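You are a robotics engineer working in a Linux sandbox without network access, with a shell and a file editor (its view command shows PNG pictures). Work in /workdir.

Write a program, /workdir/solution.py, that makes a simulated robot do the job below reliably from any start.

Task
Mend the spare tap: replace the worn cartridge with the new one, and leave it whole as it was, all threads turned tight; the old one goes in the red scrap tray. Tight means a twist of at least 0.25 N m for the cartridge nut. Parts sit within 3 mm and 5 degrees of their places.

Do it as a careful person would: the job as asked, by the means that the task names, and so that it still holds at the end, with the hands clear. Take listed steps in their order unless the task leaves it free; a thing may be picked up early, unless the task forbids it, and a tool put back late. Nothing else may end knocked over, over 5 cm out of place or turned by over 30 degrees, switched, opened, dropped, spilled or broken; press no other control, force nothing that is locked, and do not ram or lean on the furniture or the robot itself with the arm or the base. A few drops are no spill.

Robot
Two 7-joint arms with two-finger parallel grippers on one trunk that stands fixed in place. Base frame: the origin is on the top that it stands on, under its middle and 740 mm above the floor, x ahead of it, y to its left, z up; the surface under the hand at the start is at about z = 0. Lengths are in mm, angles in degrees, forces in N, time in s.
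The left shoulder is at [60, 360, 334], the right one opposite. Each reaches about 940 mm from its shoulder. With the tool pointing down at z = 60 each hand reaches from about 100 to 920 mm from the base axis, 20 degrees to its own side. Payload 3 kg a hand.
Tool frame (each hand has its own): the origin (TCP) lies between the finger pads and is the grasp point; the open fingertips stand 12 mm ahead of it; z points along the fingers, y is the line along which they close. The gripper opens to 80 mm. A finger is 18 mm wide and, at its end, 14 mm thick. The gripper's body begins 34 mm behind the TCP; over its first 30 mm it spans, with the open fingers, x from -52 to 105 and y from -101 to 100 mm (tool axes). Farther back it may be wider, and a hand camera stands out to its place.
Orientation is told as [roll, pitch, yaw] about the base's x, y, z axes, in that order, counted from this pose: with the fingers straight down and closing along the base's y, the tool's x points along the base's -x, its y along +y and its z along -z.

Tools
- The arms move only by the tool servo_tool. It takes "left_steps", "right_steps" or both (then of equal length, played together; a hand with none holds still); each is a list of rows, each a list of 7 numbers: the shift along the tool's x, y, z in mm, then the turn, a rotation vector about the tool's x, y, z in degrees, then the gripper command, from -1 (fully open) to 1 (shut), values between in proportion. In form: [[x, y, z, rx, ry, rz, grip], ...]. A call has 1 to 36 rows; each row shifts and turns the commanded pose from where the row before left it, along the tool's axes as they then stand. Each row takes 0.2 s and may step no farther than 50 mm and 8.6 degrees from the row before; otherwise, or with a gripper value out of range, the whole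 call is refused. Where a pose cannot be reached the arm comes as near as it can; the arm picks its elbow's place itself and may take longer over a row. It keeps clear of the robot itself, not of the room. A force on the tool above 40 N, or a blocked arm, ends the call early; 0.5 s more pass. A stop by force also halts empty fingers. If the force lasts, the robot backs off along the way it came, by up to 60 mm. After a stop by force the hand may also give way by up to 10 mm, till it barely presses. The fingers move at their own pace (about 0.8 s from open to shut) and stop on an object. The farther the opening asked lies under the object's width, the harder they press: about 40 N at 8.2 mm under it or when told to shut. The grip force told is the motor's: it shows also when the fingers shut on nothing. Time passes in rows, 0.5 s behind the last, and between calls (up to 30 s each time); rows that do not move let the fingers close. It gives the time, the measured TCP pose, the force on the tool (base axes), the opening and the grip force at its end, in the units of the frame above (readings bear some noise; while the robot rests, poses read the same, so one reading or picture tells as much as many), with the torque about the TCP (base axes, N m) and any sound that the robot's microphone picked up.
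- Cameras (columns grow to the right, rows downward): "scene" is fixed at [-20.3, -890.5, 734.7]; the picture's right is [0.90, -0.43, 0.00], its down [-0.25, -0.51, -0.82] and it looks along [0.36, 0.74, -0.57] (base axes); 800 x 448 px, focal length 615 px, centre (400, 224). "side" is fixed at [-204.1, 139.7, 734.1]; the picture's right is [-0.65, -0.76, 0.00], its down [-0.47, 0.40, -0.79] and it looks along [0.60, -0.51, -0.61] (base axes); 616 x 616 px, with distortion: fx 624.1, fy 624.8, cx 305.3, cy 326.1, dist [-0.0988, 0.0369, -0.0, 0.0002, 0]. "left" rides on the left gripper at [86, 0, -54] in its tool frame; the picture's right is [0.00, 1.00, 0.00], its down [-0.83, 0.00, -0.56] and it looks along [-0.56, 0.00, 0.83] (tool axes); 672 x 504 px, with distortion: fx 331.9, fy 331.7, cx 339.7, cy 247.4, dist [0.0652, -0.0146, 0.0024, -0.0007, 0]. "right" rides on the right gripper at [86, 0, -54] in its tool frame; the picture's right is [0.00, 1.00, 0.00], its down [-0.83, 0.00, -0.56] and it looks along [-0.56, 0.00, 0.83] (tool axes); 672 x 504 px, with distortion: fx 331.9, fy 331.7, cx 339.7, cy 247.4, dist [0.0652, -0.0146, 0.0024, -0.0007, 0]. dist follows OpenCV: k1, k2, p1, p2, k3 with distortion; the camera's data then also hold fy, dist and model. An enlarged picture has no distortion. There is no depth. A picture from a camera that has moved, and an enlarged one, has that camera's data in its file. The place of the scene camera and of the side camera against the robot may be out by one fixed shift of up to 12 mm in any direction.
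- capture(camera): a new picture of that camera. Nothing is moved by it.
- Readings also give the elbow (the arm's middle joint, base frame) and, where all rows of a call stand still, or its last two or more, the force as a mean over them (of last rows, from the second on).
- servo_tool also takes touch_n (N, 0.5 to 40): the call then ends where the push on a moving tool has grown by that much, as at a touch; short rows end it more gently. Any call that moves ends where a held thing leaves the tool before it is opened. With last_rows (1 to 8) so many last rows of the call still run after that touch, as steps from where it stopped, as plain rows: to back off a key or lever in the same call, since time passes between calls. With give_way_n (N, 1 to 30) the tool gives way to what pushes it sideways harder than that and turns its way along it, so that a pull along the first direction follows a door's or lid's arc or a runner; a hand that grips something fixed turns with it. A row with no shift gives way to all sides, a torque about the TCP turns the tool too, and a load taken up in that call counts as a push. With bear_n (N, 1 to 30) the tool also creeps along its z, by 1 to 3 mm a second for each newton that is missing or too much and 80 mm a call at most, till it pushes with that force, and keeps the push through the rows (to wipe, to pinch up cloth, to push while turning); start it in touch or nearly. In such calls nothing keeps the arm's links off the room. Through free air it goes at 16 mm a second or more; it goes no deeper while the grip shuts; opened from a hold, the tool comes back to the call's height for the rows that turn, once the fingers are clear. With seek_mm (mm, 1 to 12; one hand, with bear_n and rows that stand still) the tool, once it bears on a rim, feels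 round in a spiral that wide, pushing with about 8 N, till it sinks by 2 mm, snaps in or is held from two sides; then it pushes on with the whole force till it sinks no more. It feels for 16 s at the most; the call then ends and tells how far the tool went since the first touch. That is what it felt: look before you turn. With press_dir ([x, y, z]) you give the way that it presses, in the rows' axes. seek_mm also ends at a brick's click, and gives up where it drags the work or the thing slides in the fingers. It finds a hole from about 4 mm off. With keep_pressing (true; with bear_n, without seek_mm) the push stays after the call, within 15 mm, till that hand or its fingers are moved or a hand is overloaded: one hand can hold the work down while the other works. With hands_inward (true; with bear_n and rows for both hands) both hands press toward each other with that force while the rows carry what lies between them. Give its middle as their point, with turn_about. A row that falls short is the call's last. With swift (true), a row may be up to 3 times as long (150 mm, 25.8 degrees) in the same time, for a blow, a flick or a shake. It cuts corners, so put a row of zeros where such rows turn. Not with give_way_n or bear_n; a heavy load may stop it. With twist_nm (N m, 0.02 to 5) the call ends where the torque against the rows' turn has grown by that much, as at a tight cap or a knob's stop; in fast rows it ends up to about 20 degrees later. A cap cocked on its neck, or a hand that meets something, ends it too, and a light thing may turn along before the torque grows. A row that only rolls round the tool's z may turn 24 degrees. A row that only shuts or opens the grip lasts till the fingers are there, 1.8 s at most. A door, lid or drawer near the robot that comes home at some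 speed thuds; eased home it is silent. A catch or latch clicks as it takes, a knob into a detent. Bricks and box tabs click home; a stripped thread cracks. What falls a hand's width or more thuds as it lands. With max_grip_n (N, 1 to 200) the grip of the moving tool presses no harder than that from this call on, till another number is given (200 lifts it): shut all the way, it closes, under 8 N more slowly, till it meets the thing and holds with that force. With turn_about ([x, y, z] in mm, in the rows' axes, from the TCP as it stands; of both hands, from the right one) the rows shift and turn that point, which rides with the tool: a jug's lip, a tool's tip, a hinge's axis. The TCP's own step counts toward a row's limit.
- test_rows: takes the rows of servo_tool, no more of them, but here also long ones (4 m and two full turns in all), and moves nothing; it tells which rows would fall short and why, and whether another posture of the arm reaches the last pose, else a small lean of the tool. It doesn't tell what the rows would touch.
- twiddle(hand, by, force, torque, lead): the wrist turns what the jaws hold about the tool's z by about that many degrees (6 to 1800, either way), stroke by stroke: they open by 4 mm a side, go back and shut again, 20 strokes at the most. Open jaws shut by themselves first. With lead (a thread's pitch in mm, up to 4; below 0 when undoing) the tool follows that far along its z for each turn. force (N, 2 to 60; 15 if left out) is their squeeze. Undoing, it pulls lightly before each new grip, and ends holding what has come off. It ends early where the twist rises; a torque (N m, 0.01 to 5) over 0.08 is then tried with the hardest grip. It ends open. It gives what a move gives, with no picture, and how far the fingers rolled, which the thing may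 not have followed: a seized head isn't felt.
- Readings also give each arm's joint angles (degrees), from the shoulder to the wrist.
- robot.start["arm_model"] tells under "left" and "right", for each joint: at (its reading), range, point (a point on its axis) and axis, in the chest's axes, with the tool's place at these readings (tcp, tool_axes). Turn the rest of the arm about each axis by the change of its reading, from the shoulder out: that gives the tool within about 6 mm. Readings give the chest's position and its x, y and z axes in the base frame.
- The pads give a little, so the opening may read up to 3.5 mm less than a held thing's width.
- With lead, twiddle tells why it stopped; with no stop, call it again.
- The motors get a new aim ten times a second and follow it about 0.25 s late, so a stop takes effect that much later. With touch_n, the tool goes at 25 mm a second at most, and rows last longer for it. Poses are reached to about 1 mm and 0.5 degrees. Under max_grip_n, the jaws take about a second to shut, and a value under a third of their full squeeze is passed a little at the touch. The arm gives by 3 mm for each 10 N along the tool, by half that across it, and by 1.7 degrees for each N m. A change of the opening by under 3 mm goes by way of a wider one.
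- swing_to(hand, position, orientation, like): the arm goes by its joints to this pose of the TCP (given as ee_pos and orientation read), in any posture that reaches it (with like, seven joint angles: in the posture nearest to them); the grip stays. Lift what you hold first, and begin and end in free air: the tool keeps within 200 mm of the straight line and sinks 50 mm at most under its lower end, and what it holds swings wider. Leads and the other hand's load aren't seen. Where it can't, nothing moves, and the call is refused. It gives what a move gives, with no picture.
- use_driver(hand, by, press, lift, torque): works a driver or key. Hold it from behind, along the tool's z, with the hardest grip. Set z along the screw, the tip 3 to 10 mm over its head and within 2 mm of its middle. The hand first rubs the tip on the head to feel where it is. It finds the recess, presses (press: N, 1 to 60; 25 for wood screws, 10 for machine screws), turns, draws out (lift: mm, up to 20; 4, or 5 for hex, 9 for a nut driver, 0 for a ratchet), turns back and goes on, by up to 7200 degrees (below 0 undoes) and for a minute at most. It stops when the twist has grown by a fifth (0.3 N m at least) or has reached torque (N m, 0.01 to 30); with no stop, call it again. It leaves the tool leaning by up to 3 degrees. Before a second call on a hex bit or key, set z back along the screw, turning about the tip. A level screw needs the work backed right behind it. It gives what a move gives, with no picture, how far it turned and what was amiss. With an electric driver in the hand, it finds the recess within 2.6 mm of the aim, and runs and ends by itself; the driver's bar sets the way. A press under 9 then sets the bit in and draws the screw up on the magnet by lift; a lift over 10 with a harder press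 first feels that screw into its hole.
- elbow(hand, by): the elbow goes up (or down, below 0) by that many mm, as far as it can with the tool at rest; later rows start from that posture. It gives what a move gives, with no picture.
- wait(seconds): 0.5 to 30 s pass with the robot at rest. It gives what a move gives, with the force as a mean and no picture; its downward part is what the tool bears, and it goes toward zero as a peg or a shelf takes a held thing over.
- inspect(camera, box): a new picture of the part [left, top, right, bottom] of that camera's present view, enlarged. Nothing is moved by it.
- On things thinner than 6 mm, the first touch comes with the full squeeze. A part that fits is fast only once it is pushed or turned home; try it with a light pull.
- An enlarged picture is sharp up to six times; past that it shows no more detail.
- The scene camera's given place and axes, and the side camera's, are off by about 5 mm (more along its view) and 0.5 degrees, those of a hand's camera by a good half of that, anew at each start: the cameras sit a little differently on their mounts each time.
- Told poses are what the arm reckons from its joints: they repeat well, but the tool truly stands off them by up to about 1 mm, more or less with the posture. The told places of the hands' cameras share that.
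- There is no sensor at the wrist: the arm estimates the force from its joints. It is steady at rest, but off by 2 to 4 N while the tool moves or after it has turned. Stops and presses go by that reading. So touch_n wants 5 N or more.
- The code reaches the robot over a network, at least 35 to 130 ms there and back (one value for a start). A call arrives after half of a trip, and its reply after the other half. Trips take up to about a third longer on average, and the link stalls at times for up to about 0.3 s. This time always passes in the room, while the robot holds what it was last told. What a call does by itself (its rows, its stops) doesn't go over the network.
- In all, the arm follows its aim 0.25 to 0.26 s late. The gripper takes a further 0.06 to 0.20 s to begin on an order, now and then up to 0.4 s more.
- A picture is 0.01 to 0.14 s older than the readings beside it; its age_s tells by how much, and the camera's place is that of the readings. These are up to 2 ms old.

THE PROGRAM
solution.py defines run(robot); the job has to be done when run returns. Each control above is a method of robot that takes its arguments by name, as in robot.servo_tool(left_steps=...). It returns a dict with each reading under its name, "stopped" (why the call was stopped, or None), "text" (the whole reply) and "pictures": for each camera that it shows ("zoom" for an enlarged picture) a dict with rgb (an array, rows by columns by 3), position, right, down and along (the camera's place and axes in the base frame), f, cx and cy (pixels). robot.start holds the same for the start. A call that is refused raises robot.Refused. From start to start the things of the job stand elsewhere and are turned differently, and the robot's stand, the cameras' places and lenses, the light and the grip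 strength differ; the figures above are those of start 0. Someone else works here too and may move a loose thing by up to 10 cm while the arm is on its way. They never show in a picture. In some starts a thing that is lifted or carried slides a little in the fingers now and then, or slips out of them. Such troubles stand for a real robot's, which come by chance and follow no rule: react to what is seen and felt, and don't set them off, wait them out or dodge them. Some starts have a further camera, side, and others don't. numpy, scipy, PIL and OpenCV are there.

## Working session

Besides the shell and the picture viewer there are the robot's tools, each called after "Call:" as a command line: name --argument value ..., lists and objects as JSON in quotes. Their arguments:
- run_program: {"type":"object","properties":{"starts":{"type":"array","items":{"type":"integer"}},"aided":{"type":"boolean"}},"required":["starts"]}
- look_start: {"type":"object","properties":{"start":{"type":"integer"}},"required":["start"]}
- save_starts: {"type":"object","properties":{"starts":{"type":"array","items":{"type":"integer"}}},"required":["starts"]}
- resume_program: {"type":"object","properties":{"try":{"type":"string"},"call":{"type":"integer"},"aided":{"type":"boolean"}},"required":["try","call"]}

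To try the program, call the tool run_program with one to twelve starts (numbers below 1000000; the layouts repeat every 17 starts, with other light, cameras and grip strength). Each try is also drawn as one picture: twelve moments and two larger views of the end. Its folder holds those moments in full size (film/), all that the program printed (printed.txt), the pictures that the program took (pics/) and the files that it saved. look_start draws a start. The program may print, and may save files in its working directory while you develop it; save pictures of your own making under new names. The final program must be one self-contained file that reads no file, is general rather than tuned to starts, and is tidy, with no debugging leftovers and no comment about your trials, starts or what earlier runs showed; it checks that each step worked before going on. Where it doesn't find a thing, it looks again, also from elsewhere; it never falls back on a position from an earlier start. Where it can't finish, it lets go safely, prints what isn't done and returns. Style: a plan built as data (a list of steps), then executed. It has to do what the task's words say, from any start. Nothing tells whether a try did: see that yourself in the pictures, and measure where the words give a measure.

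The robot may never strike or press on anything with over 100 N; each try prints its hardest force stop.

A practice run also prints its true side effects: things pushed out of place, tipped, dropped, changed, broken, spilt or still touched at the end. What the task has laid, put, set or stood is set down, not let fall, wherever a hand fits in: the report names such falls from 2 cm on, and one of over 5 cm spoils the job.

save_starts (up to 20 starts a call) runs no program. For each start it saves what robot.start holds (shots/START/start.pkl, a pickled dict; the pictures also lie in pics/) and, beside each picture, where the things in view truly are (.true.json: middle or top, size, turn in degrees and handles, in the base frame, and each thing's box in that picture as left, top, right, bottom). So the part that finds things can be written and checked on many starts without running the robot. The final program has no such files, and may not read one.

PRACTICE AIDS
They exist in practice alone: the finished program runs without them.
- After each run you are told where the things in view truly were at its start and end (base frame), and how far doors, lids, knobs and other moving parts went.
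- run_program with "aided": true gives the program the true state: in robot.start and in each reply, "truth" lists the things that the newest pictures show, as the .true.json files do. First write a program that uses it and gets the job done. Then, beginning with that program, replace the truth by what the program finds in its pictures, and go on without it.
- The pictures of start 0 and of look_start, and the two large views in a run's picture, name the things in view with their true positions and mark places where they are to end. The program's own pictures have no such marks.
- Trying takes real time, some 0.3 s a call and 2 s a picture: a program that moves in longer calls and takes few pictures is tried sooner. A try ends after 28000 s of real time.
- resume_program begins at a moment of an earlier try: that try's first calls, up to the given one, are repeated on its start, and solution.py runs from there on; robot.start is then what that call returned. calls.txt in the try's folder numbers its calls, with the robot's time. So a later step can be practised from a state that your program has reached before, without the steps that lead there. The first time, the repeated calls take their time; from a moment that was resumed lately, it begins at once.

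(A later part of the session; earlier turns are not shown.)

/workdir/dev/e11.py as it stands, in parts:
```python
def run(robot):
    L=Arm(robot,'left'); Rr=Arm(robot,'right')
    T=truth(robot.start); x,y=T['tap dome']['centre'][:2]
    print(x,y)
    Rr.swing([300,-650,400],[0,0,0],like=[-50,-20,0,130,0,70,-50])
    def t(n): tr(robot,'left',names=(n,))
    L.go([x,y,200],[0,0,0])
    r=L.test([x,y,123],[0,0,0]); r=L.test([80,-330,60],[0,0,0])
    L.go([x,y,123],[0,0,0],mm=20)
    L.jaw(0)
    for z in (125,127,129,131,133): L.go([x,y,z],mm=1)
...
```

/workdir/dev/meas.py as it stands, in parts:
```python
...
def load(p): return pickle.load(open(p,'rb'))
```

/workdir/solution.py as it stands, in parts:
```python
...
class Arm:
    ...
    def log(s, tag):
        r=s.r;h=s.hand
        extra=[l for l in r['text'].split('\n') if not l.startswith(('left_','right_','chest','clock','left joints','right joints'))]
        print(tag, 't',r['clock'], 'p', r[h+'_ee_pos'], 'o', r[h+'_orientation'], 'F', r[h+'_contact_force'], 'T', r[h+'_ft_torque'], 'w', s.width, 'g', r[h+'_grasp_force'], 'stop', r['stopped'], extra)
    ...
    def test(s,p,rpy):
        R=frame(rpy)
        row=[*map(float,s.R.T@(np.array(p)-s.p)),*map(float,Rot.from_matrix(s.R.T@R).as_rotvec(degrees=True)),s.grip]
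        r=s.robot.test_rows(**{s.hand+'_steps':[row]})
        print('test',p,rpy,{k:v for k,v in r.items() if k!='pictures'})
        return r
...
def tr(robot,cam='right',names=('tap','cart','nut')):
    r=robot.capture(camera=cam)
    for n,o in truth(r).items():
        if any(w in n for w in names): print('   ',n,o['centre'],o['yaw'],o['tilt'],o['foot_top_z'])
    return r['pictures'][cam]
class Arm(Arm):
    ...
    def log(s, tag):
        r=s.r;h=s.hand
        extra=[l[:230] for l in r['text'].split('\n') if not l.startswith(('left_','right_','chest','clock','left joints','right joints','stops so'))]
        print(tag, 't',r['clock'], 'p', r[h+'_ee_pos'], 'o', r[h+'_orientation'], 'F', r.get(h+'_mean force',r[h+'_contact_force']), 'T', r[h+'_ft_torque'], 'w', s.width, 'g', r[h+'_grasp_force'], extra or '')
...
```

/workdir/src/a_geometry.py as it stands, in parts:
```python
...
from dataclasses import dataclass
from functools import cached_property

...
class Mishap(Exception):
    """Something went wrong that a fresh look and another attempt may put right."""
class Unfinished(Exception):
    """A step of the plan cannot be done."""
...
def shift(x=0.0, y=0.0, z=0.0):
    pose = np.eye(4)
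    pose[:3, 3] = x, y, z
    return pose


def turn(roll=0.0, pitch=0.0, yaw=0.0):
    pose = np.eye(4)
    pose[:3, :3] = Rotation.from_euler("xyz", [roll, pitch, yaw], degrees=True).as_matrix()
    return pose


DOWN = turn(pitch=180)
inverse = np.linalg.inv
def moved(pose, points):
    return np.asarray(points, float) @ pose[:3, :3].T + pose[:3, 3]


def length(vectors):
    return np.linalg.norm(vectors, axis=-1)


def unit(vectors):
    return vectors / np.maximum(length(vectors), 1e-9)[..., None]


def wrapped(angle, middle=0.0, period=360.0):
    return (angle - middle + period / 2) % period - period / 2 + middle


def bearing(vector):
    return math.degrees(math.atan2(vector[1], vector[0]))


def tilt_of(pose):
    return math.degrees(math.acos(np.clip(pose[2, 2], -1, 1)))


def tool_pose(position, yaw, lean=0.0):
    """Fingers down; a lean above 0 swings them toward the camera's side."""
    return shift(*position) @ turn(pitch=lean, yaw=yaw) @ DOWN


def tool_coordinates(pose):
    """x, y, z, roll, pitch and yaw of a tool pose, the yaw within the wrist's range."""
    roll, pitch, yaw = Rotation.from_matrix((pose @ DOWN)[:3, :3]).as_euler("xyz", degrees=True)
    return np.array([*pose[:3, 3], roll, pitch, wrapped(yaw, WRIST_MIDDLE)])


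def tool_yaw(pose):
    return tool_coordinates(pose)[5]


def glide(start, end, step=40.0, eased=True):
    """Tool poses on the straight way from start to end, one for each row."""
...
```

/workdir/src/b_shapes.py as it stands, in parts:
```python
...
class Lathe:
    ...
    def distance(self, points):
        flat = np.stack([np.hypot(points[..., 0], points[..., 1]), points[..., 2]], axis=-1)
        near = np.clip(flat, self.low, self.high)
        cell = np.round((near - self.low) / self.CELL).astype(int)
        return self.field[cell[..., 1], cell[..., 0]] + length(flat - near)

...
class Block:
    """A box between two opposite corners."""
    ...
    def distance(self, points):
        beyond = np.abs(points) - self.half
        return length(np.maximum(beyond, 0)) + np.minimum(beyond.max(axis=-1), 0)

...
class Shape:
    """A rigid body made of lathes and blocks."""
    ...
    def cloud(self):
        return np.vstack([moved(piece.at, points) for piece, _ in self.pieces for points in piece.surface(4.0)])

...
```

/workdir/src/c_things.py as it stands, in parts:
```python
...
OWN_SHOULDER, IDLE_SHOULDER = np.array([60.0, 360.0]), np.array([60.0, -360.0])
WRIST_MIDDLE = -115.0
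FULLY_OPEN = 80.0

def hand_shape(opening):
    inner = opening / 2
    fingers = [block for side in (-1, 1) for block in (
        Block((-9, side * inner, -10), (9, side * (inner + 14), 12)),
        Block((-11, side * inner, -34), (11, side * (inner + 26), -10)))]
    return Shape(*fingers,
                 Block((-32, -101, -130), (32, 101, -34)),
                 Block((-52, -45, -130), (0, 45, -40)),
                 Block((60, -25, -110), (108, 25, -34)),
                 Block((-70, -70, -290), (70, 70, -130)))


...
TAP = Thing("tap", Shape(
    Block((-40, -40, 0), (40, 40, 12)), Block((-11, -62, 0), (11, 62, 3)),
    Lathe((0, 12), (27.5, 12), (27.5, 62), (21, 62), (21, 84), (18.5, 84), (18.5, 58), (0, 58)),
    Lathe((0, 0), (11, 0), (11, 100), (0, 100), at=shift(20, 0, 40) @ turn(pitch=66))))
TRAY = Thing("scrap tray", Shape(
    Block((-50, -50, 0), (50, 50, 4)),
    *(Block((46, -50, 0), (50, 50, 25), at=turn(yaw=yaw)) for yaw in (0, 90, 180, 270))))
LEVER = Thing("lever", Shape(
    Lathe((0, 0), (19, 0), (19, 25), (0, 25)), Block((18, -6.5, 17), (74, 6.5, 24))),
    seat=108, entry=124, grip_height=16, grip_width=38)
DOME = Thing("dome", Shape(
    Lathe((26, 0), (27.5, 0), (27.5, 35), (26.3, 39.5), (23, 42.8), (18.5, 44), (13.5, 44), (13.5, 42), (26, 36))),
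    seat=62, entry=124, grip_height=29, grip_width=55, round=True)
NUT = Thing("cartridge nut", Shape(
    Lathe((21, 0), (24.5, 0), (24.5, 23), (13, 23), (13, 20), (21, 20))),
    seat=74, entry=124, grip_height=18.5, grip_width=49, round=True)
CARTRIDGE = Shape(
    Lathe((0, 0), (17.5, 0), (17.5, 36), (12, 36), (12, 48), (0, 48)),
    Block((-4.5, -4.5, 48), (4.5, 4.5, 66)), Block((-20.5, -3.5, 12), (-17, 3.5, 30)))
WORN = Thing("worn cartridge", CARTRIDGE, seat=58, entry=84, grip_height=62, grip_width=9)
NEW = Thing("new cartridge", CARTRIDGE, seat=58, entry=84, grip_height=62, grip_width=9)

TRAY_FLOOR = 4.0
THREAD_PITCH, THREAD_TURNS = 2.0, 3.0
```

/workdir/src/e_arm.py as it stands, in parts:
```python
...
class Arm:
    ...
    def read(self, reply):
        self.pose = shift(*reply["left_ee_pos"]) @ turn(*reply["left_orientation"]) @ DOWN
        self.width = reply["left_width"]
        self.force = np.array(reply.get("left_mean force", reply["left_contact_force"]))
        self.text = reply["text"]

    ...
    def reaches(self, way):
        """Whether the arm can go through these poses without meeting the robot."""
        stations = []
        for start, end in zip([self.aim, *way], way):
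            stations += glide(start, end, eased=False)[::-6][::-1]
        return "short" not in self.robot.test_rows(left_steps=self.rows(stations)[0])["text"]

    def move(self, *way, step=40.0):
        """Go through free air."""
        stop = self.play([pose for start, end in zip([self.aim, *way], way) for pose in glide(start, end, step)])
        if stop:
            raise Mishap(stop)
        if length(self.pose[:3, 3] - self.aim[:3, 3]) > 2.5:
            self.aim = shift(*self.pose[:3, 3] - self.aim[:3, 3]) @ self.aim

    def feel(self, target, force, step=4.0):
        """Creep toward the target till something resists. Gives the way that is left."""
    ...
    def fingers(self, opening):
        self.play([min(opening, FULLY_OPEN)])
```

```bash
cd /workdir/src; cat > f_job.py <<'EOF'
# ---------------------------------------------------------------- handling

OPEN_SPACE = np.array([330.0, -100.0])
HOVER = 70.0


def clearance(shape, pose, points):
    near = points[length(points[:, :2] - pose[:2, 3]) < 330]
    return shape.distance(moved(inverse(pose), near)).min(initial=100.0)


def lowest(shape, pose):
    return moved(pose, shape.cloud)[:, 2].min()


def crowding(tool):
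    """Roughly how many mm a hand at this pose comes too near to the robot's own parts."""
    corners = moved(tool, [(0, -105, -40), (0, 105, -40), (-60, 0, -50), (108, 0, -50), (0, 0, -200)])
    to_idle_arm = length(corners[:, :2] - IDLE_SHOULDER).min()
    to_post = length(corners[:, :2]).min()
    stretch = length(corners[-1, :2] - OWN_SHOULDER)
    wrist = abs(tool_yaw(tool) - WRIST_MIDDLE)
    return max(0, 130 - to_idle_arm, 90 - to_post, stretch - 760, 4 * (wrist - 140))


def backed_off(tool, distance):
    return tool @ shift(z=-distance)


def raised(pose, height):
    return shift(z=height) @ pose


class Hands:
    """Picks things up, carries them and puts them down without touching anything else."""

    def __init__(self, robot):
        self.robot = robot
        self.arm = Arm(robot)
        self.eye = Eye(robot)
        self.poses = {}                    # thing -> where it stands
        self.clutter = np.empty((0, 3))    # points on everything else that rises from the table
        self.held = self.hold = None       # the thing in the fingers, and its pose in the tool frame

    def obstacles(self, *apart_from):
        return np.vstack([self.clutter] + [moved(pose, thing.shape.cloud) for thing, pose in self.poses.items()
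                                           if thing not in apart_from])

    def is_clear(self, way, margin=12.0):
        points, hand = self.obstacles(), hand_shape(FULLY_OPEN if self.held is None else self.held.grip_width)
        tools = [tool for start, end in zip(way, way[1:]) for tool in glide(start, end, 20, eased=False)]
        return all(clearance(hand, tool, points) > margin and lowest(hand, tool) > margin
                   and (self.held is None or (clearance(self.held.shape, tool @ self.hold, points) > margin
                                              and lowest(self.held.shape, tool @ self.hold) > margin))
                   for tool in tools)

    def way_to(self, target, *onward):
        """A way up, across and down to the target from which the arm can go onward, or None."""
        start = self.arm.aim
        for detour in (0, 110):
            ends = [start, *(shift(*detour * unit(OPEN_SPACE - end[:2, 3])) @ end for end in (start, target)), target]
            for rise in range(0, 240, 20):
                height = max(start[2, 3], target[2, 3]) + rise
                way = [raised(end, height - end[2, 3]) for end in (ends if detour else ends[1:3])]
                if self.is_clear(way):
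                    if self.arm.reaches([*way, target, *onward]):
                        return [*way, target]
                    break
        return None

    def go_to_first(self, choices, what):
        """Each choice is (target, pose onward from it, result). Goes to the first that can be done."""
        for target, onward, result in itertools.islice(choices, 40):
            way = self.way_to(target, *onward)
            if way:
                self.arm.move(*way)
                return result
        raise Mishap(f"the arm finds no way to {what}")

    def view_from(self, tools, point, half_width):
        self.go_to_first(((tool, [], None) for tool in tools if crowding(tool) < 25), "a viewpoint")
        return self.eye.look(self.arm.pose, point, half_width)

    # -- picking up

    def grips(self, thing, seat):
        """Tool poses in the thing's frame, the best first. With a seat, those that can fit it there lead."""
        pose, points = self.poses[thing], self.obstacles(thing)
        opening = min(thing.grip_width + 20, FULLY_OPEN)
        hand, ranked = hand_shape(opening), []
        for yaw, lean in itertools.product(range(0, 360, 15), range(-180, 180, 5)):
            grip = tool_pose((0, 0, thing.grip_height), yaw, lean)
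            tool = pose @ grip
            slant = 180 - tilt_of(tool)
            if slant > 58 or abs(tool[2, 1]) > 0.3 or (lean % 15 and tilt_of(pose) < 45):
                continue
            cost = abs(lean) + 0.3 * slant + 1.5 * crowding(tool) + 0.04 * abs(tool_yaw(tool) - tool_yaw(self.arm.aim))
            if thing.shape is CARTRIDGE:
                cost += 2 * abs(wrapped(yaw, period=90))
                grip = grip @ shift(z=0)
            if seat is not None and not thing.round:
                cost += min(2 * crowding(seat @ grip), 40)
            ranked.append((cost, grip))
        ranked.sort(key=lambda entry: entry[0])
        for first in range(0, len(ranked), 40):
            batch = []
            for cost, grip in ranked[first:first + 40]:
                gap = min(clearance(hand, backed_off(pose @ grip, back), points) for back in (0, 20, 45))
                if min(gap, lowest(hand, pose @ grip), clearance(hand, grip, thing.shape.cloud)) > 2:
                    batch.append((cost + 2 * max(0, 12 - gap), grip))
            yield from (grip for _, grip in sorted(batch, key=lambda entry: entry[0]))

    def grasp(self, thing, seat=None):
        """Look at the thing from just above, then shut the fingers on it."""
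        arm, pose = self.arm, self.poses[thing]
        grip = self.go_to_first(((backed_off(pose @ grip, HOVER), [pose @ grip], grip)
                                 for grip in self.grips(thing, seat)), f"the {thing.name}")
        self.confirm(thing)
        tool = self.poses[thing] @ grip
        arm.fingers(thing.grip_width + 20)
        arm.move(backed_off(tool, 45))
        if arm.feel(tool, force=9) > 3:
            raise Mishap(f"the fingers met something on the way to the {thing.name}")
        self.shut_on(thing)

    def shut_on(self, thing):
        self.arm.fingers(0)
        if not -4 < self.arm.width - thing.grip_width < 4.5:
            raise Mishap(f"the fingers did not shut on the {thing.name}")
        self.held, self.hold = thing, inverse(self.arm.pose) @ self.poses.pop(thing)

    def check_hold(self):
        if self.arm.width < self.held.grip_width - 5:
            raise Mishap(f"the {self.held.name} slipped out")

    def lift(self, height):
        self.arm.move(raised(self.arm.aim, height), step=14)
        self.check_hold()

    # -- putting down

    def let_go(self):
        """Open the fingers, and back away from what they held."""
        thing, self.held = self.held, None
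        self.poses[thing] = self.arm.pose @ self.hold
        self.arm.fingers(thing.grip_width + 20)
        self.arm.move(backed_off(self.arm.aim, HOVER), step=25)
        self.arm.fingers(FULLY_OPEN)

    def free_spots(self):
        """Places on the table with room around them, the handiest first."""
        tap = self.poses[TAP][:2, 3]
        spots = tap + np.mgrid[-300:301:15, -300:301:15].reshape(2, -1).T
        spots = spots[(spots[:, 0] > 110) & (length(spots - IDLE_SHOULDER) > 215)
                      & (abs(length(spots - OWN_SHOULDER) - 530) < 210)]
        room = cKDTree(self.obstacles()[:, :2]).query(spots)[0]
        merit = (np.minimum(room, 80) - 0.08 * length(spots - tap)
                 - 0.3 * np.maximum(0, 260 - length(spots - IDLE_SHOULDER)) - 0.3 * np.maximum(0, 200 - length(spots)))
        chosen = []
        for i in np.argsort(-merit):
            if room[i] > 35 and all(length(spots[i] - spot) > 35 for spot in chosen):
                chosen.append(spots[i])
        return [(*spot, 0.0) for spot in chosen[:8]]

    def resting_tools(self, spots):
        """Tool poses that rest the held thing on one of the spots, as near to upright as can be."""
        thing, points = self.held, self.obstacles(*([TRAY] if spots[0][2] else []))
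        hand = hand_shape(min(thing.grip_width + 20, FULLY_OPEN))
        upright = math.degrees(math.atan2(self.hold[0, 2], -self.hold[2, 2]))
        for tilt, spot in itertools.product((0, 8, -8, 16, -16, 90, -90, 100, -100), spots):
            lean, ranked = wrapped(upright + tilt), []
            for yaw in tool_yaw(self.arm.aim) + np.arange(0, 360, 20) if abs(lean) < 58 else ():
                tool = tool_pose((0, 0, 0), yaw, lean)
                offset = [*(tool @ self.hold)[:2, 3], lowest(thing.shape, tool @ self.hold)]
                tool = shift(*np.subtract(spot, offset)) @ tool
                gap = min(min(clearance(hand, raised(tool, rise), points),
                              clearance(thing.shape, raised(tool, rise) @ self.hold, points)) for rise in (0, 35))
                if gap > 8 and lowest(hand, tool) > spot[2] + 1.5 and crowding(tool) < 10:
                    ranked.append((0.04 * abs(tool_yaw(tool) - tool_yaw(self.arm.aim)) - min(gap, 25), tool))
            yield from (tool for _, tool in sorted(ranked, key=lambda entry: entry[0])[:4])

    def set_down(self, spots):
        thing, arm = self.held, self.arm
        tool = self.go_to_first(((raised(tool, 40), [tool], tool) for tool in self.resting_tools(spots)),
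                                f"a place for the {thing.name}")
        self.measure_hold()
        floor = spots[0][2]
        arm.move(raised(arm.aim, floor + 10 - lowest(thing.shape, arm.pose @ self.hold)), step=20)
        target = raised(arm.aim, floor - 1 - lowest(thing.shape, arm.pose @ self.hold))
        if arm.feel(target, force=7, step=3) > 8:
            raise Mishap(f"something is in the way of the {thing.name}")
        self.check_hold()
        self.let_go()
        self.confirm(thing)

    def recover(self, thing):
        """After a mishap: get the hand clear, and forget where the thing was unless it is still held."""
        arm = self.arm
        if self.held is not None and arm.width < self.held.grip_width - 5:
            self.held = None
        if self.held is None:
            self.poses.pop(thing, None)
            if arm.opening == 0 and arm.width > 3:
                arm.fingers(arm.width + 15)
        arm.play(glide(arm.aim, raised(arm.aim, max(10, 200 - arm.aim[2, 3])), 20))
        if self.held is None:
            arm.fingers(FULLY_OPEN)


# ---------------------------------------------------------------- the job

class Repair(Hands):
    """The steps that the plan is made of."""

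    def clear_idle_arm(self):
        away = -135.0
        position = moved(shift(*IDLE_SHOULDER) @ turn(yaw=away), (450, 0, 430))
        self.robot.swing_to(hand="right", position=position.tolist(), orientation=[0, 0, away],
                            like=[away, -15, 0, 120, 0, 70, 0])

    def seat_of(self, thing):
        return raised(self.poses[TAP], thing.seat)

    def on_tap(self, pose):
        return length(pose[:2, 3] - self.poses[TAP][:2, 3]) < 30 and pose[2, 3] > 45

    def is_seated(self, thing):
        error = inverse(self.seat_of(thing)) @ self.poses[thing]
        return (length(error[:3, 3]) < 2 and tilt_of(error) < 3
                and (thing.round or abs(bearing(error[:3, 0])) < 3.5))

    def is_aside(self, thing):
        return abs(self.poses[thing][2, 3]) < 2 and tilt_of(self.poses[thing]) < 5

    def is_scrapped(self, thing):
        points = moved(inverse(self.poses[TRAY]) @ self.poses[thing], thing.shape.cloud)
        return np.abs(points[:, :2]).max() < 48 and abs(points[:, 2].min() - TRAY_FLOOR) < 3

    def pick_up(self, thing, seat=None):
        pose = self.poses[thing]
        if thing is NUT and self.on_tap(pose) and pose[2, 3] < NUT.seat + THREAD_PITCH * THREAD_TURNS + 1 and tilt_of(pose) < 5:
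            self.unscrew()
        else:
            self.grasp(thing, seat)
        foot = lowest(thing.shape, self.arm.pose @ self.hold)
        self.lift(max(thing.entry + 16 - foot, 10) if self.on_tap(pose) else 30)

    def persist(self, thing, is_done, put, seat=None):
        """Pick the thing up and put it where it belongs, till it is seen to be there."""
        for _ in range(10):
            try:
                if self.held is None:
                    if thing not in self.poses:
                        self.search(thing)
                    if is_done(thing):
                        return
                    self.pick_up(thing, seat)
                put()
            except Mishap as mishap:
                print(f"  {thing.name}: {mishap}")
                self.recover(thing)
        raise Unfinished(f"the {thing.name} could not be put in its place")

    def take_off(self, thing):
        self.persist(thing, self.is_aside, lambda: self.set_down(self.free_spots()))

    def scrap(self, thing):
        self.persist(thing, self.is_scrapped, lambda: self.set_down([moved(self.poses[TRAY], (0, 0, TRAY_FLOOR))]))

    def fit(self, thing):
        self.persist(thing, self.is_seated, self.put_on_tap, self.seat_of(thing))

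    def tool_at_seat(self, yaw):
        """The tool pose that puts the held thing in its seat; of a round thing, the one with this yaw."""
        seat = self.seat_of(self.held)
        tool = seat @ inverse(self.hold)
        return seat @ turn(yaw=yaw - tool_yaw(tool)) @ inverse(self.hold) if self.held.round else tool

    def put_on_tap(self):
        thing, arm = self.held, self.arm
        yaw = self.stroke[1] if thing is NUT else np.mean(self.stroke)
        above = thing.entry - thing.seat
        tool = self.tool_at_seat(yaw)
        way = tilt_of(tool) > 165 and self.way_to(raised(tool, above + 16), tool)
        if not way:
            return self.set_down(self.free_spots())
        arm.move(*way)
        self.measure_hold()
        tool = self.tool_at_seat(yaw)
        rest = THREAD_PITCH * THREAD_TURNS if thing is NUT else 0
        arm.move(raised(tool, above + 4), step=10)
        trim = shift(*tool[:2, 3] - arm.pose[:2, 3])
        arm.play([trim @ arm.aim])
        left = arm.feel(trim @ raised(tool, rest - 4), force=10) - 4
        self.check_hold()
        if left > 2:
            raise Mishap(f"it stopped {left:.0f} mm short of its seat")
        if thing is NUT:
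            self.screw_down()
        else:
            arm.play([raised(arm.pose, -2), raised(arm.pose, -4)])
            arm.play([raised(arm.aim, 3)])
        self.let_go()
        self.confirm(thing)

    def find_stroke(self):
        """The wrist's yaws between which it can turn the nut."""
        nut = moved(self.seat_of(NUT), (0, 0, NUT.grip_height))
        middle = wrapped(bearing(IDLE_SHOULDER - nut[:2]), WRIST_MIDDLE)
        for half in (110, 80, 55, 45, 35, 25):
            if self.way_to(tool_pose(nut + (0, 0, 120), middle), *(tool_pose(nut, middle + side * (half + 3))
                                                                 for side in (0, -1, 1))):
                self.stroke = (middle - half, middle + half)
                return
        raise Unfinished("the hand has no room to turn the nut")

    def rolled(self, start, angle, rise=0.0):
        count = math.ceil(abs(angle) / 23)
        return [raised(start, rise)] + [raised(start, rise) @ turn(yaw=-angle * (i + 1) / count) for i in range(count)]

    def unscrew(self):
        arm, (first, last) = self.arm, self.stroke
        top = NUT.seat + THREAD_PITCH * THREAD_TURNS
        height = self.poses[NUT][2, 3]
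        grip = tool_pose(self.poses[TAP][:3, 3] + (0, 0, NUT.grip_height), first)
        self.go_to_first([(raised(grip, height + HOVER), [], None)], "the nut")
        self.confirm(NUT)
        arm.move(raised(grip, height + 30))
        if arm.feel(raised(grip, height), force=9) > 3:
            raise Mishap("the fingers met something on the way to it")
        for _ in range(math.ceil(360 * (THREAD_TURNS + 2) / (last - first))):
            self.shut_on(NUT)
            rise = min(THREAD_PITCH * (last - first) / 360, top - height)
            height += rise
            arm.play(self.rolled(arm.aim, last - first, rise + 1))
            before = arm.pose[2, 3]
            arm.play([raised(arm.aim, 1.5), raised(arm.aim, 3)])
            self.check_hold()
            print('pull', round(arm.pose[2, 3] - before, 1), round(arm.aim[2, 3] - arm.pose[2, 3], 1), arm.force, round(height, 1))
            if arm.aim[2, 3] - arm.pose[2, 3] < 1.8:
                return
            self.held, self.poses[NUT] = None, raised(self.poses[TAP], height)
            back = raised(arm.aim, -4)
            arm.play([back, NUT.grip_width + 10, *self.rolled(back, first - last)])
        raise Mishap("it does not come loose")

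    def screw_down(self):
        arm, (first, last) = self.arm, self.stroke
        height = NUT.seat + THREAD_PITCH * THREAD_TURNS
        grip = tool_pose(self.poses[TAP][:3, 3] + (0, 0, NUT.grip_height), last)
        turned, stops = 0, 0
        while turned < 360 * (THREAD_TURNS + 0.7) and stops < 2:
            arm.fingers(NUT.grip_width + 10)
            arm.play(self.rolled(arm.aim, last - tool_yaw(arm.aim) + 0.01))
            arm.move(raised(grip, height + 1))
            arm.fingers(0)
            self.check_hold()
            stop = arm.play(self.rolled(arm.aim, first - last, -1.5), twist_nm=0.55)
            turned += last - tool_yaw(arm.pose)
            stops += bool(stop)
            height = NUT.seat + THREAD_PITCH * max(0, THREAD_TURNS - turned / 360)
            print('screw', round(turned), stop)
        self.try_twiddle()


PLAN = [
    ("turn the right arm out of the way", "clear_idle_arm"),
    ("find the tap, the tray and the new cartridge", "survey"),
    ("find room to turn the nut", "find_stroke"),
    ("pull the lever off", "take_off", LEVER),
    ("pull the dome off", "take_off", DOME),
    ("unscrew the cartridge nut", "take_off", NUT),
    ("put the worn cartridge in the scrap tray", "scrap", WORN),
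    ("put the new cartridge in", "fit", NEW),
    ("screw the cartridge nut tight", "fit", NUT),
    ("press the dome on", "fit", DOME),
    ("press the lever on", "fit", LEVER),
]


def run(robot):
    repair = Repair(robot)
    for number, (title, step, *arguments) in enumerate(PLAN):
        print(title)
        try:
            getattr(repair, step)(*arguments)
        except (Unfinished, Mishap, robot.Refused) as reason:
            print(f"Stopped: {reason}. Not done: {'; '.join(title for title, *_ in PLAN[number:])}.")
            return
    print("The tap is mended.")
EOF
sed -i 's/^def hand_shape/@cache\ndef hand_shape/' c_things.py; sed -i 's/import cached_property/import cache, cached_property/' a_geometry.py
cat > ../dev/aid1.py <<'EOF'

# ======== dev only
import pickle, time
NAMES={'new cartridge':NEW,'worn cartridge':WORN,'cartridge nut':NUT,'tap dome':DOME,'spare tap lever':LEVER,'scrap tray':TRAY}
MID={NEW:(-1.5,0,33),WORN:(-1.5,0,33),NUT:(0,0,11.5),DOME:(0,0,22),LEVER:(27.6,0,12.6),TRAY:(0,0,12.5)}
def true_poses(r):
    out={}
    for o in r.get('truth') or []:
        if o['name'] in NAMES:
            t=NAMES[o['name']]; P=shift(*o['centre'])@turn(yaw=o['yaw']+90)@shift(*-np.array(MID[t])); P[2,3]=o['foot_top_z'][0] if o['tilt']<3 else P[2,3]
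            out[t]=(P,o)
    return out
class Eye:
    def __init__(s,robot): s.robot=robot; s.n=0; s.tag=''
    def look(s,tool,point=None,half=None):
        box=[0,0,672,504]
        if point is not None:
            d=moved(inverse(tool),point)-(86,0,-54); z=d@(-.56,0,.83)
            u,v=339.7+331.9*d[1]/z,247.4+331.9*(d@(-.83,0,-.56))/z; h=min(252,half*331.9/z)
            u=np.clip(u,h*4/3,672-h*4/3); v=np.clip(v,h,504-h)
            box=[int(u-h*4/3),int(v-h),int(u+h*4/3),int(v+h)]
        r=s.robot.inspect(camera='left',box=box); s.r=r
        pic=dict(r['pictures']['zoom']); pic['truth']=r.get('truth'); pic['tool']=tool; pic['tag']=s.tag; pic['extra']=getattr(s,'extra',None)
        pickle.dump(pic,open('v%03d_%s.pkl'%(s.n,s.tag.replace(' ','_')),'wb')); s.n+=1
        return pic
_play=Arm.play
def play(self,st,**kw):
    try: return _play(self,st,**kw)
    finally:
        extra=[l[:70] for l in self.text.split('\n') if not l.startswith(('left_','right_','chest','left joints','right joints','stops so'))]
        print('      .',len(st),kw or '',np.round(tool_coordinates(self.pose),1).tolist(),'lag',np.round(self.pose[:3,3]-self.aim[:3,3],1).tolist(),'F',self.force.round(0).tolist(),'w',self.width,extra,file=LOG,flush=True)
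Arm.play=play
LOG=open('log.txt','w')
_print=print
def print(*a,**k):
    _print(*a,**k)
    if 'file' not in k: _print(*a,file=LOG,flush=True)
def log(*a): _print(*a,file=LOG,flush=True)
CAMERA=shift(86,0,-54)
def overhead(x,y,z,yaw=0,lean=28):
    t=tool_pose((0,0,0),yaw,lean); return shift(*np.array([x,y,z])-moved(t,(86,0,-54)))@t
class Repair(Repair):
    def survey(s):
        s.arm.fingers(80)
        for dx,dy in ((60,0),(0,60),(-50,0),(0,-60)):
            s.eye.tag='survey'; s.view_from([overhead(250+dx,-150+dy,450)],None,None)
            for t,(P,o) in true_poses(s.eye.r).items(): s.poses[t]=P
        s.poses[TAP]=shift(*s.poses[DOME][:2,3]); x,y=s.poses[TAP][:2,3]
        for t in (LEVER,DOME,NUT,WORN): s.poses[t]=s.seat_of(t)
        lf=[o for o in s.robot.start['truth'] if o['name']=='leaflet' and abs(o['centre'][1]-y)<200][0]
        g=np.mgrid[0:1:30j,-210:210:40j].reshape(2,-1).T
        s.clutter=np.vstack([moved(shift(x+120,y+345,0),Shape(Block((-195,-120,0),(195,120,50))).cloud[::5]),np.c_[lf['centre'][0]-96+193*g[:,0],lf['centre'][1]+g[:,1],265*g[:,0]]])
        dots=np.array([x,y,133.]); mid=wrapped(bearing(IDLE_SHOULDER-dots[:2]),WRIST_MIDDLE)
        out=np.array([*unit(dots[:2]-IDLE_SHOULDER)*max(0,255-length(dots[:2]-IDLE_SHOULDER)),0])
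        for dw,lean,h in ((120,25,110),(60,0,60),(0,25,60),(-60,-10,120),(-115,10,70)):
            s.eye.tag='calib'
            try: s.view_from([tool_pose(dots+(0,0,h)+k*out,mid+dw,lean) for k in (0,.5,1,1.4)],dots-(0,0,30),80)
            except Mishap as e: print('calib view',dw,e)
    def confirm(s,t):
        s.eye.tag='confirm '+t.name; s.eye.extra={k.name:v for k,v in s.poses.items()}
        s.eye.look(s.arm.pose,moved(s.poses[t],MID[t]),62)
        T=true_poses(s.eye.r)
        if t not in T: raise Mishap('not seen')
        P,o=T[t]; d=P[:3,3]-s.poses[t][:3,3]
        log('   confirm',t.name,o['centre'],o['yaw'],o['tilt'],'diff',d.round(1))
        if length(d)>15: raise Mishap('MOVED by %s'%d.round())
        if s.on_tap(P) and o['tilt']<3 and length(P[:2,3]-s.poses[TAP][:2,3])<1.6: P[:2,3]=s.poses[TAP][:2,3]
        s.poses[t]=P
    def measure_hold(s):
        t=s.held; s.eye.tag='hold '+t.name; s.eye.extra=dict(hold=s.hold,width=s.arm.width,**{k.name:v for k,v in s.poses.items()})
        s.eye.look(s.arm.pose,moved(s.arm.pose@s.hold,MID[t]),50)
        T=true_poses(s.eye.r); s.check_hold()
        if TRAY in T and length(T[TRAY][0][:2,3]-s.poses[TRAY][:2,3])>5:
            print('TRAY MOVED',T[TRAY][1]); s.poses[TRAY]=T[TRAY][0]; raise Mishap('tray')
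        P,o=T[t]; h=inverse(s.arm.pose)@P; d=h[:3,3]-s.hold[:3,3]
        (print if length(d)>2 or o['tilt']>1 else log)('   hold',t.name,'slid',d.round(1),'tilt',o['tilt'])
        if length(d)>1.3: s.hold=h
    def search(s,t):
        x,y=s.poses[TAP][:2,3]
        for dx,dy in ((60,0),(0,60),(-50,0),(0,-60)):
            s.eye.tag='search '+t.name; s.view_from([overhead(250+dx,-150+dy,450)],None,None)
            for k,(P,o) in true_poses(s.eye.r).items():
                if k is t: s.poses[t]=P; found=o
        if t not in s.poses: raise Unfinished('lost')
        print('   found',t.name,found['centre'],found['yaw'],'tilt',found['tilt'],'tap',x,y)
        c=np.array(found['centre'])
        if found['tilt']>3:
            for w in (-60,-150,-240):
                s.eye.tag='close '+t.name
                try: s.view_from([tool_pose((c[0],c[1],max(c[2]+80,150)),w+d) for d in (0,30,-30,60,-60)],c,62)
                except Mishap: pass
        if found['tilt']>25: raise Unfinished('toppled')
    def try_twiddle(s):
        r=s.robot.twiddle(hand='left',by=60,force=60,torque=0.35,lead=2)
        s.arm.read(r); s.arm.aim=s.arm.pose; s.arm.opening=s.arm.width
        print('twiddle',[l[:250] for l in r['text'].split('\n') if not l.startswith(('left_','right_','chest','left joints','right joints','stops so'))])
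    def shut_on(s,t):
        super().shut_on(t)
        if t is LEVER: print('   grip force',[l for l in s.arm.text.split('\n') if 'left_grasp' in l])
EOF
cd ..; sed -i "s/print('pull'/log('pull'/; s/print('screw'/log('screw'/" src/f_job.py; cat src/a_* src/b_* src/c_* src/e_* src/f_* dev/aid1.py > solution.py
cat > dev/fake.py <<'EOF'
"""kinematic stand-in for the robot, to shake out plain errors"""
import sys,pickle,os,numpy as np,runpy,time
os.makedirs('/tmp/fake',exist_ok=True); os.chdir('/tmp/fake')
G=runpy.run_path('/workdir/solution.py'); G=G['run'].__globals__; globals().update({k:v for k,v in G.items() if not k.startswith('__')})
class Fake:
    class Refused(Exception): pass
    def __init__(s,n):
        s.start=pickle.load(open(f'/workdir/shots/{n}/start.pkl','rb'))
        import json,glob
        tr={}
        for f in glob.glob(f'/workdir/shots/{n}/pics/*.true.json'):
            for o in json.load(open(f))['things']: tr[o['name'],tuple(o.get('centre',()))]=o
        s.start['truth']=list(tr.values())
        s.P={t:p for t,(p,o) in true_poses(s.start).items()}
        tap=shift(*s.P[DOME][:2,3])
        for t in (LEVER,DOME,NUT,WORN): s.P[t]=raised(tap,t.seat)
        s.T=shift(*s.start['left_ee_pos'])@turn(*s.start['left_orientation'])@DOWN; s.w=80; s.held=None; s.t=0
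    def rep(s):
        c=tool_coordinates(s.T)
        return {'left_ee_pos':c[:3],'left_orientation':c[3:],'left_width':s.w,'left_contact_force':[0,0,0],'text':'clock %.0f'%s.t,'stopped':None}
    def swing_to(s,**k): return s.rep()
    def twiddle(s,**k): return s.rep()
    def test_rows(s,left_steps):
        assert len(left_steps)<=36; return {'text':'every row is in reach'}
    def servo_tool(s,left_steps,**k):
        s.t+=.6
        for r in left_steps:
            s.t+=.2
            assert length(np.array(r[:3]))<=50 and (length(np.array(r[3:6]))<=8.6 or (abs(r[5])<=24 and not any(r[:5]))),r
            d=shift(*r[:3]); d[:3,:3]=Rotation.from_rotvec(r[3:6],degrees=True).as_matrix(); s.T=s.T@d
            w=40*(1-r[6])
            if s.held and w>s.held.grip_width: s.held=None; s.t+=.6
            if not s.held:
                s.w=w
                if w==0:
                    t=min((t for t in s.P if t.grip_width),key=lambda t:length(moved(s.P[t],(0,0,t.grip_height))-s.T[:3,3])-t.grip_width/5)
                    s.held=t; s.h=inverse(s.T)@s.P[t]; s.w=t.grip_width; s.t+=.6
            if s.held: s.P[s.held]=s.T@s.h
        return s.rep()
    def inspect(s,**k):
        N={v:k for k,v in NAMES.items()}
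        return {'pictures':{'zoom':{}},'truth':[dict(name=N[t],centre=moved(p,MID[t]).round().tolist(),yaw=round(bearing(p[:3,0])-90),tilt=0,foot_top_z=[p[2,3]]) for t,p in s.P.items()]}
t=time.time(); f=Fake(int(sys.argv[1])); run(f); print(f.t,time.time()-t)
EOF
python3 dev/fake.py 1; tail -5 /tmp/fake/log.txt
```

```text
turn the right arm out of the way
find the tap, the tray and the new cartridge
find room to turn the nut
pull the lever off
   grip force []
pull the dome off
unscrew the cartridge nut
put the worn cartridge in the scrap tray
put the new cartridge in
Stopped: the new cartridge could not be put in its place. Not done: put the new cartridge in; screw the cartridge nut tight; press the dome on; press the lever on.
317.79999999999586 12.2508225440979
      . 5  [235.0, -200.0, 185.0, 0.0, -0.0, -180.0] lag [-0.0, 0.0, -0.0] F [0, 0, 0] w 29.0 ['clock 317']
      . 1  [235.0, -200.0, 185.0, 0.0, -0.0, -180.0] lag [-0.0, 0.0, -0.0] F [0, 0, 0] w 80.0 ['clock 318']
   confirm new cartridge [233.0, -200.0, 86.0] -90 0 diff [-0.5 -0.   0. ]
Stopped: the new cartridge could not be put in its place. Not done: put the new cartridge in; screw the cartridge nut tight; press the dome on; press the lever on.
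317.79999999999586 12.2508225440979
```

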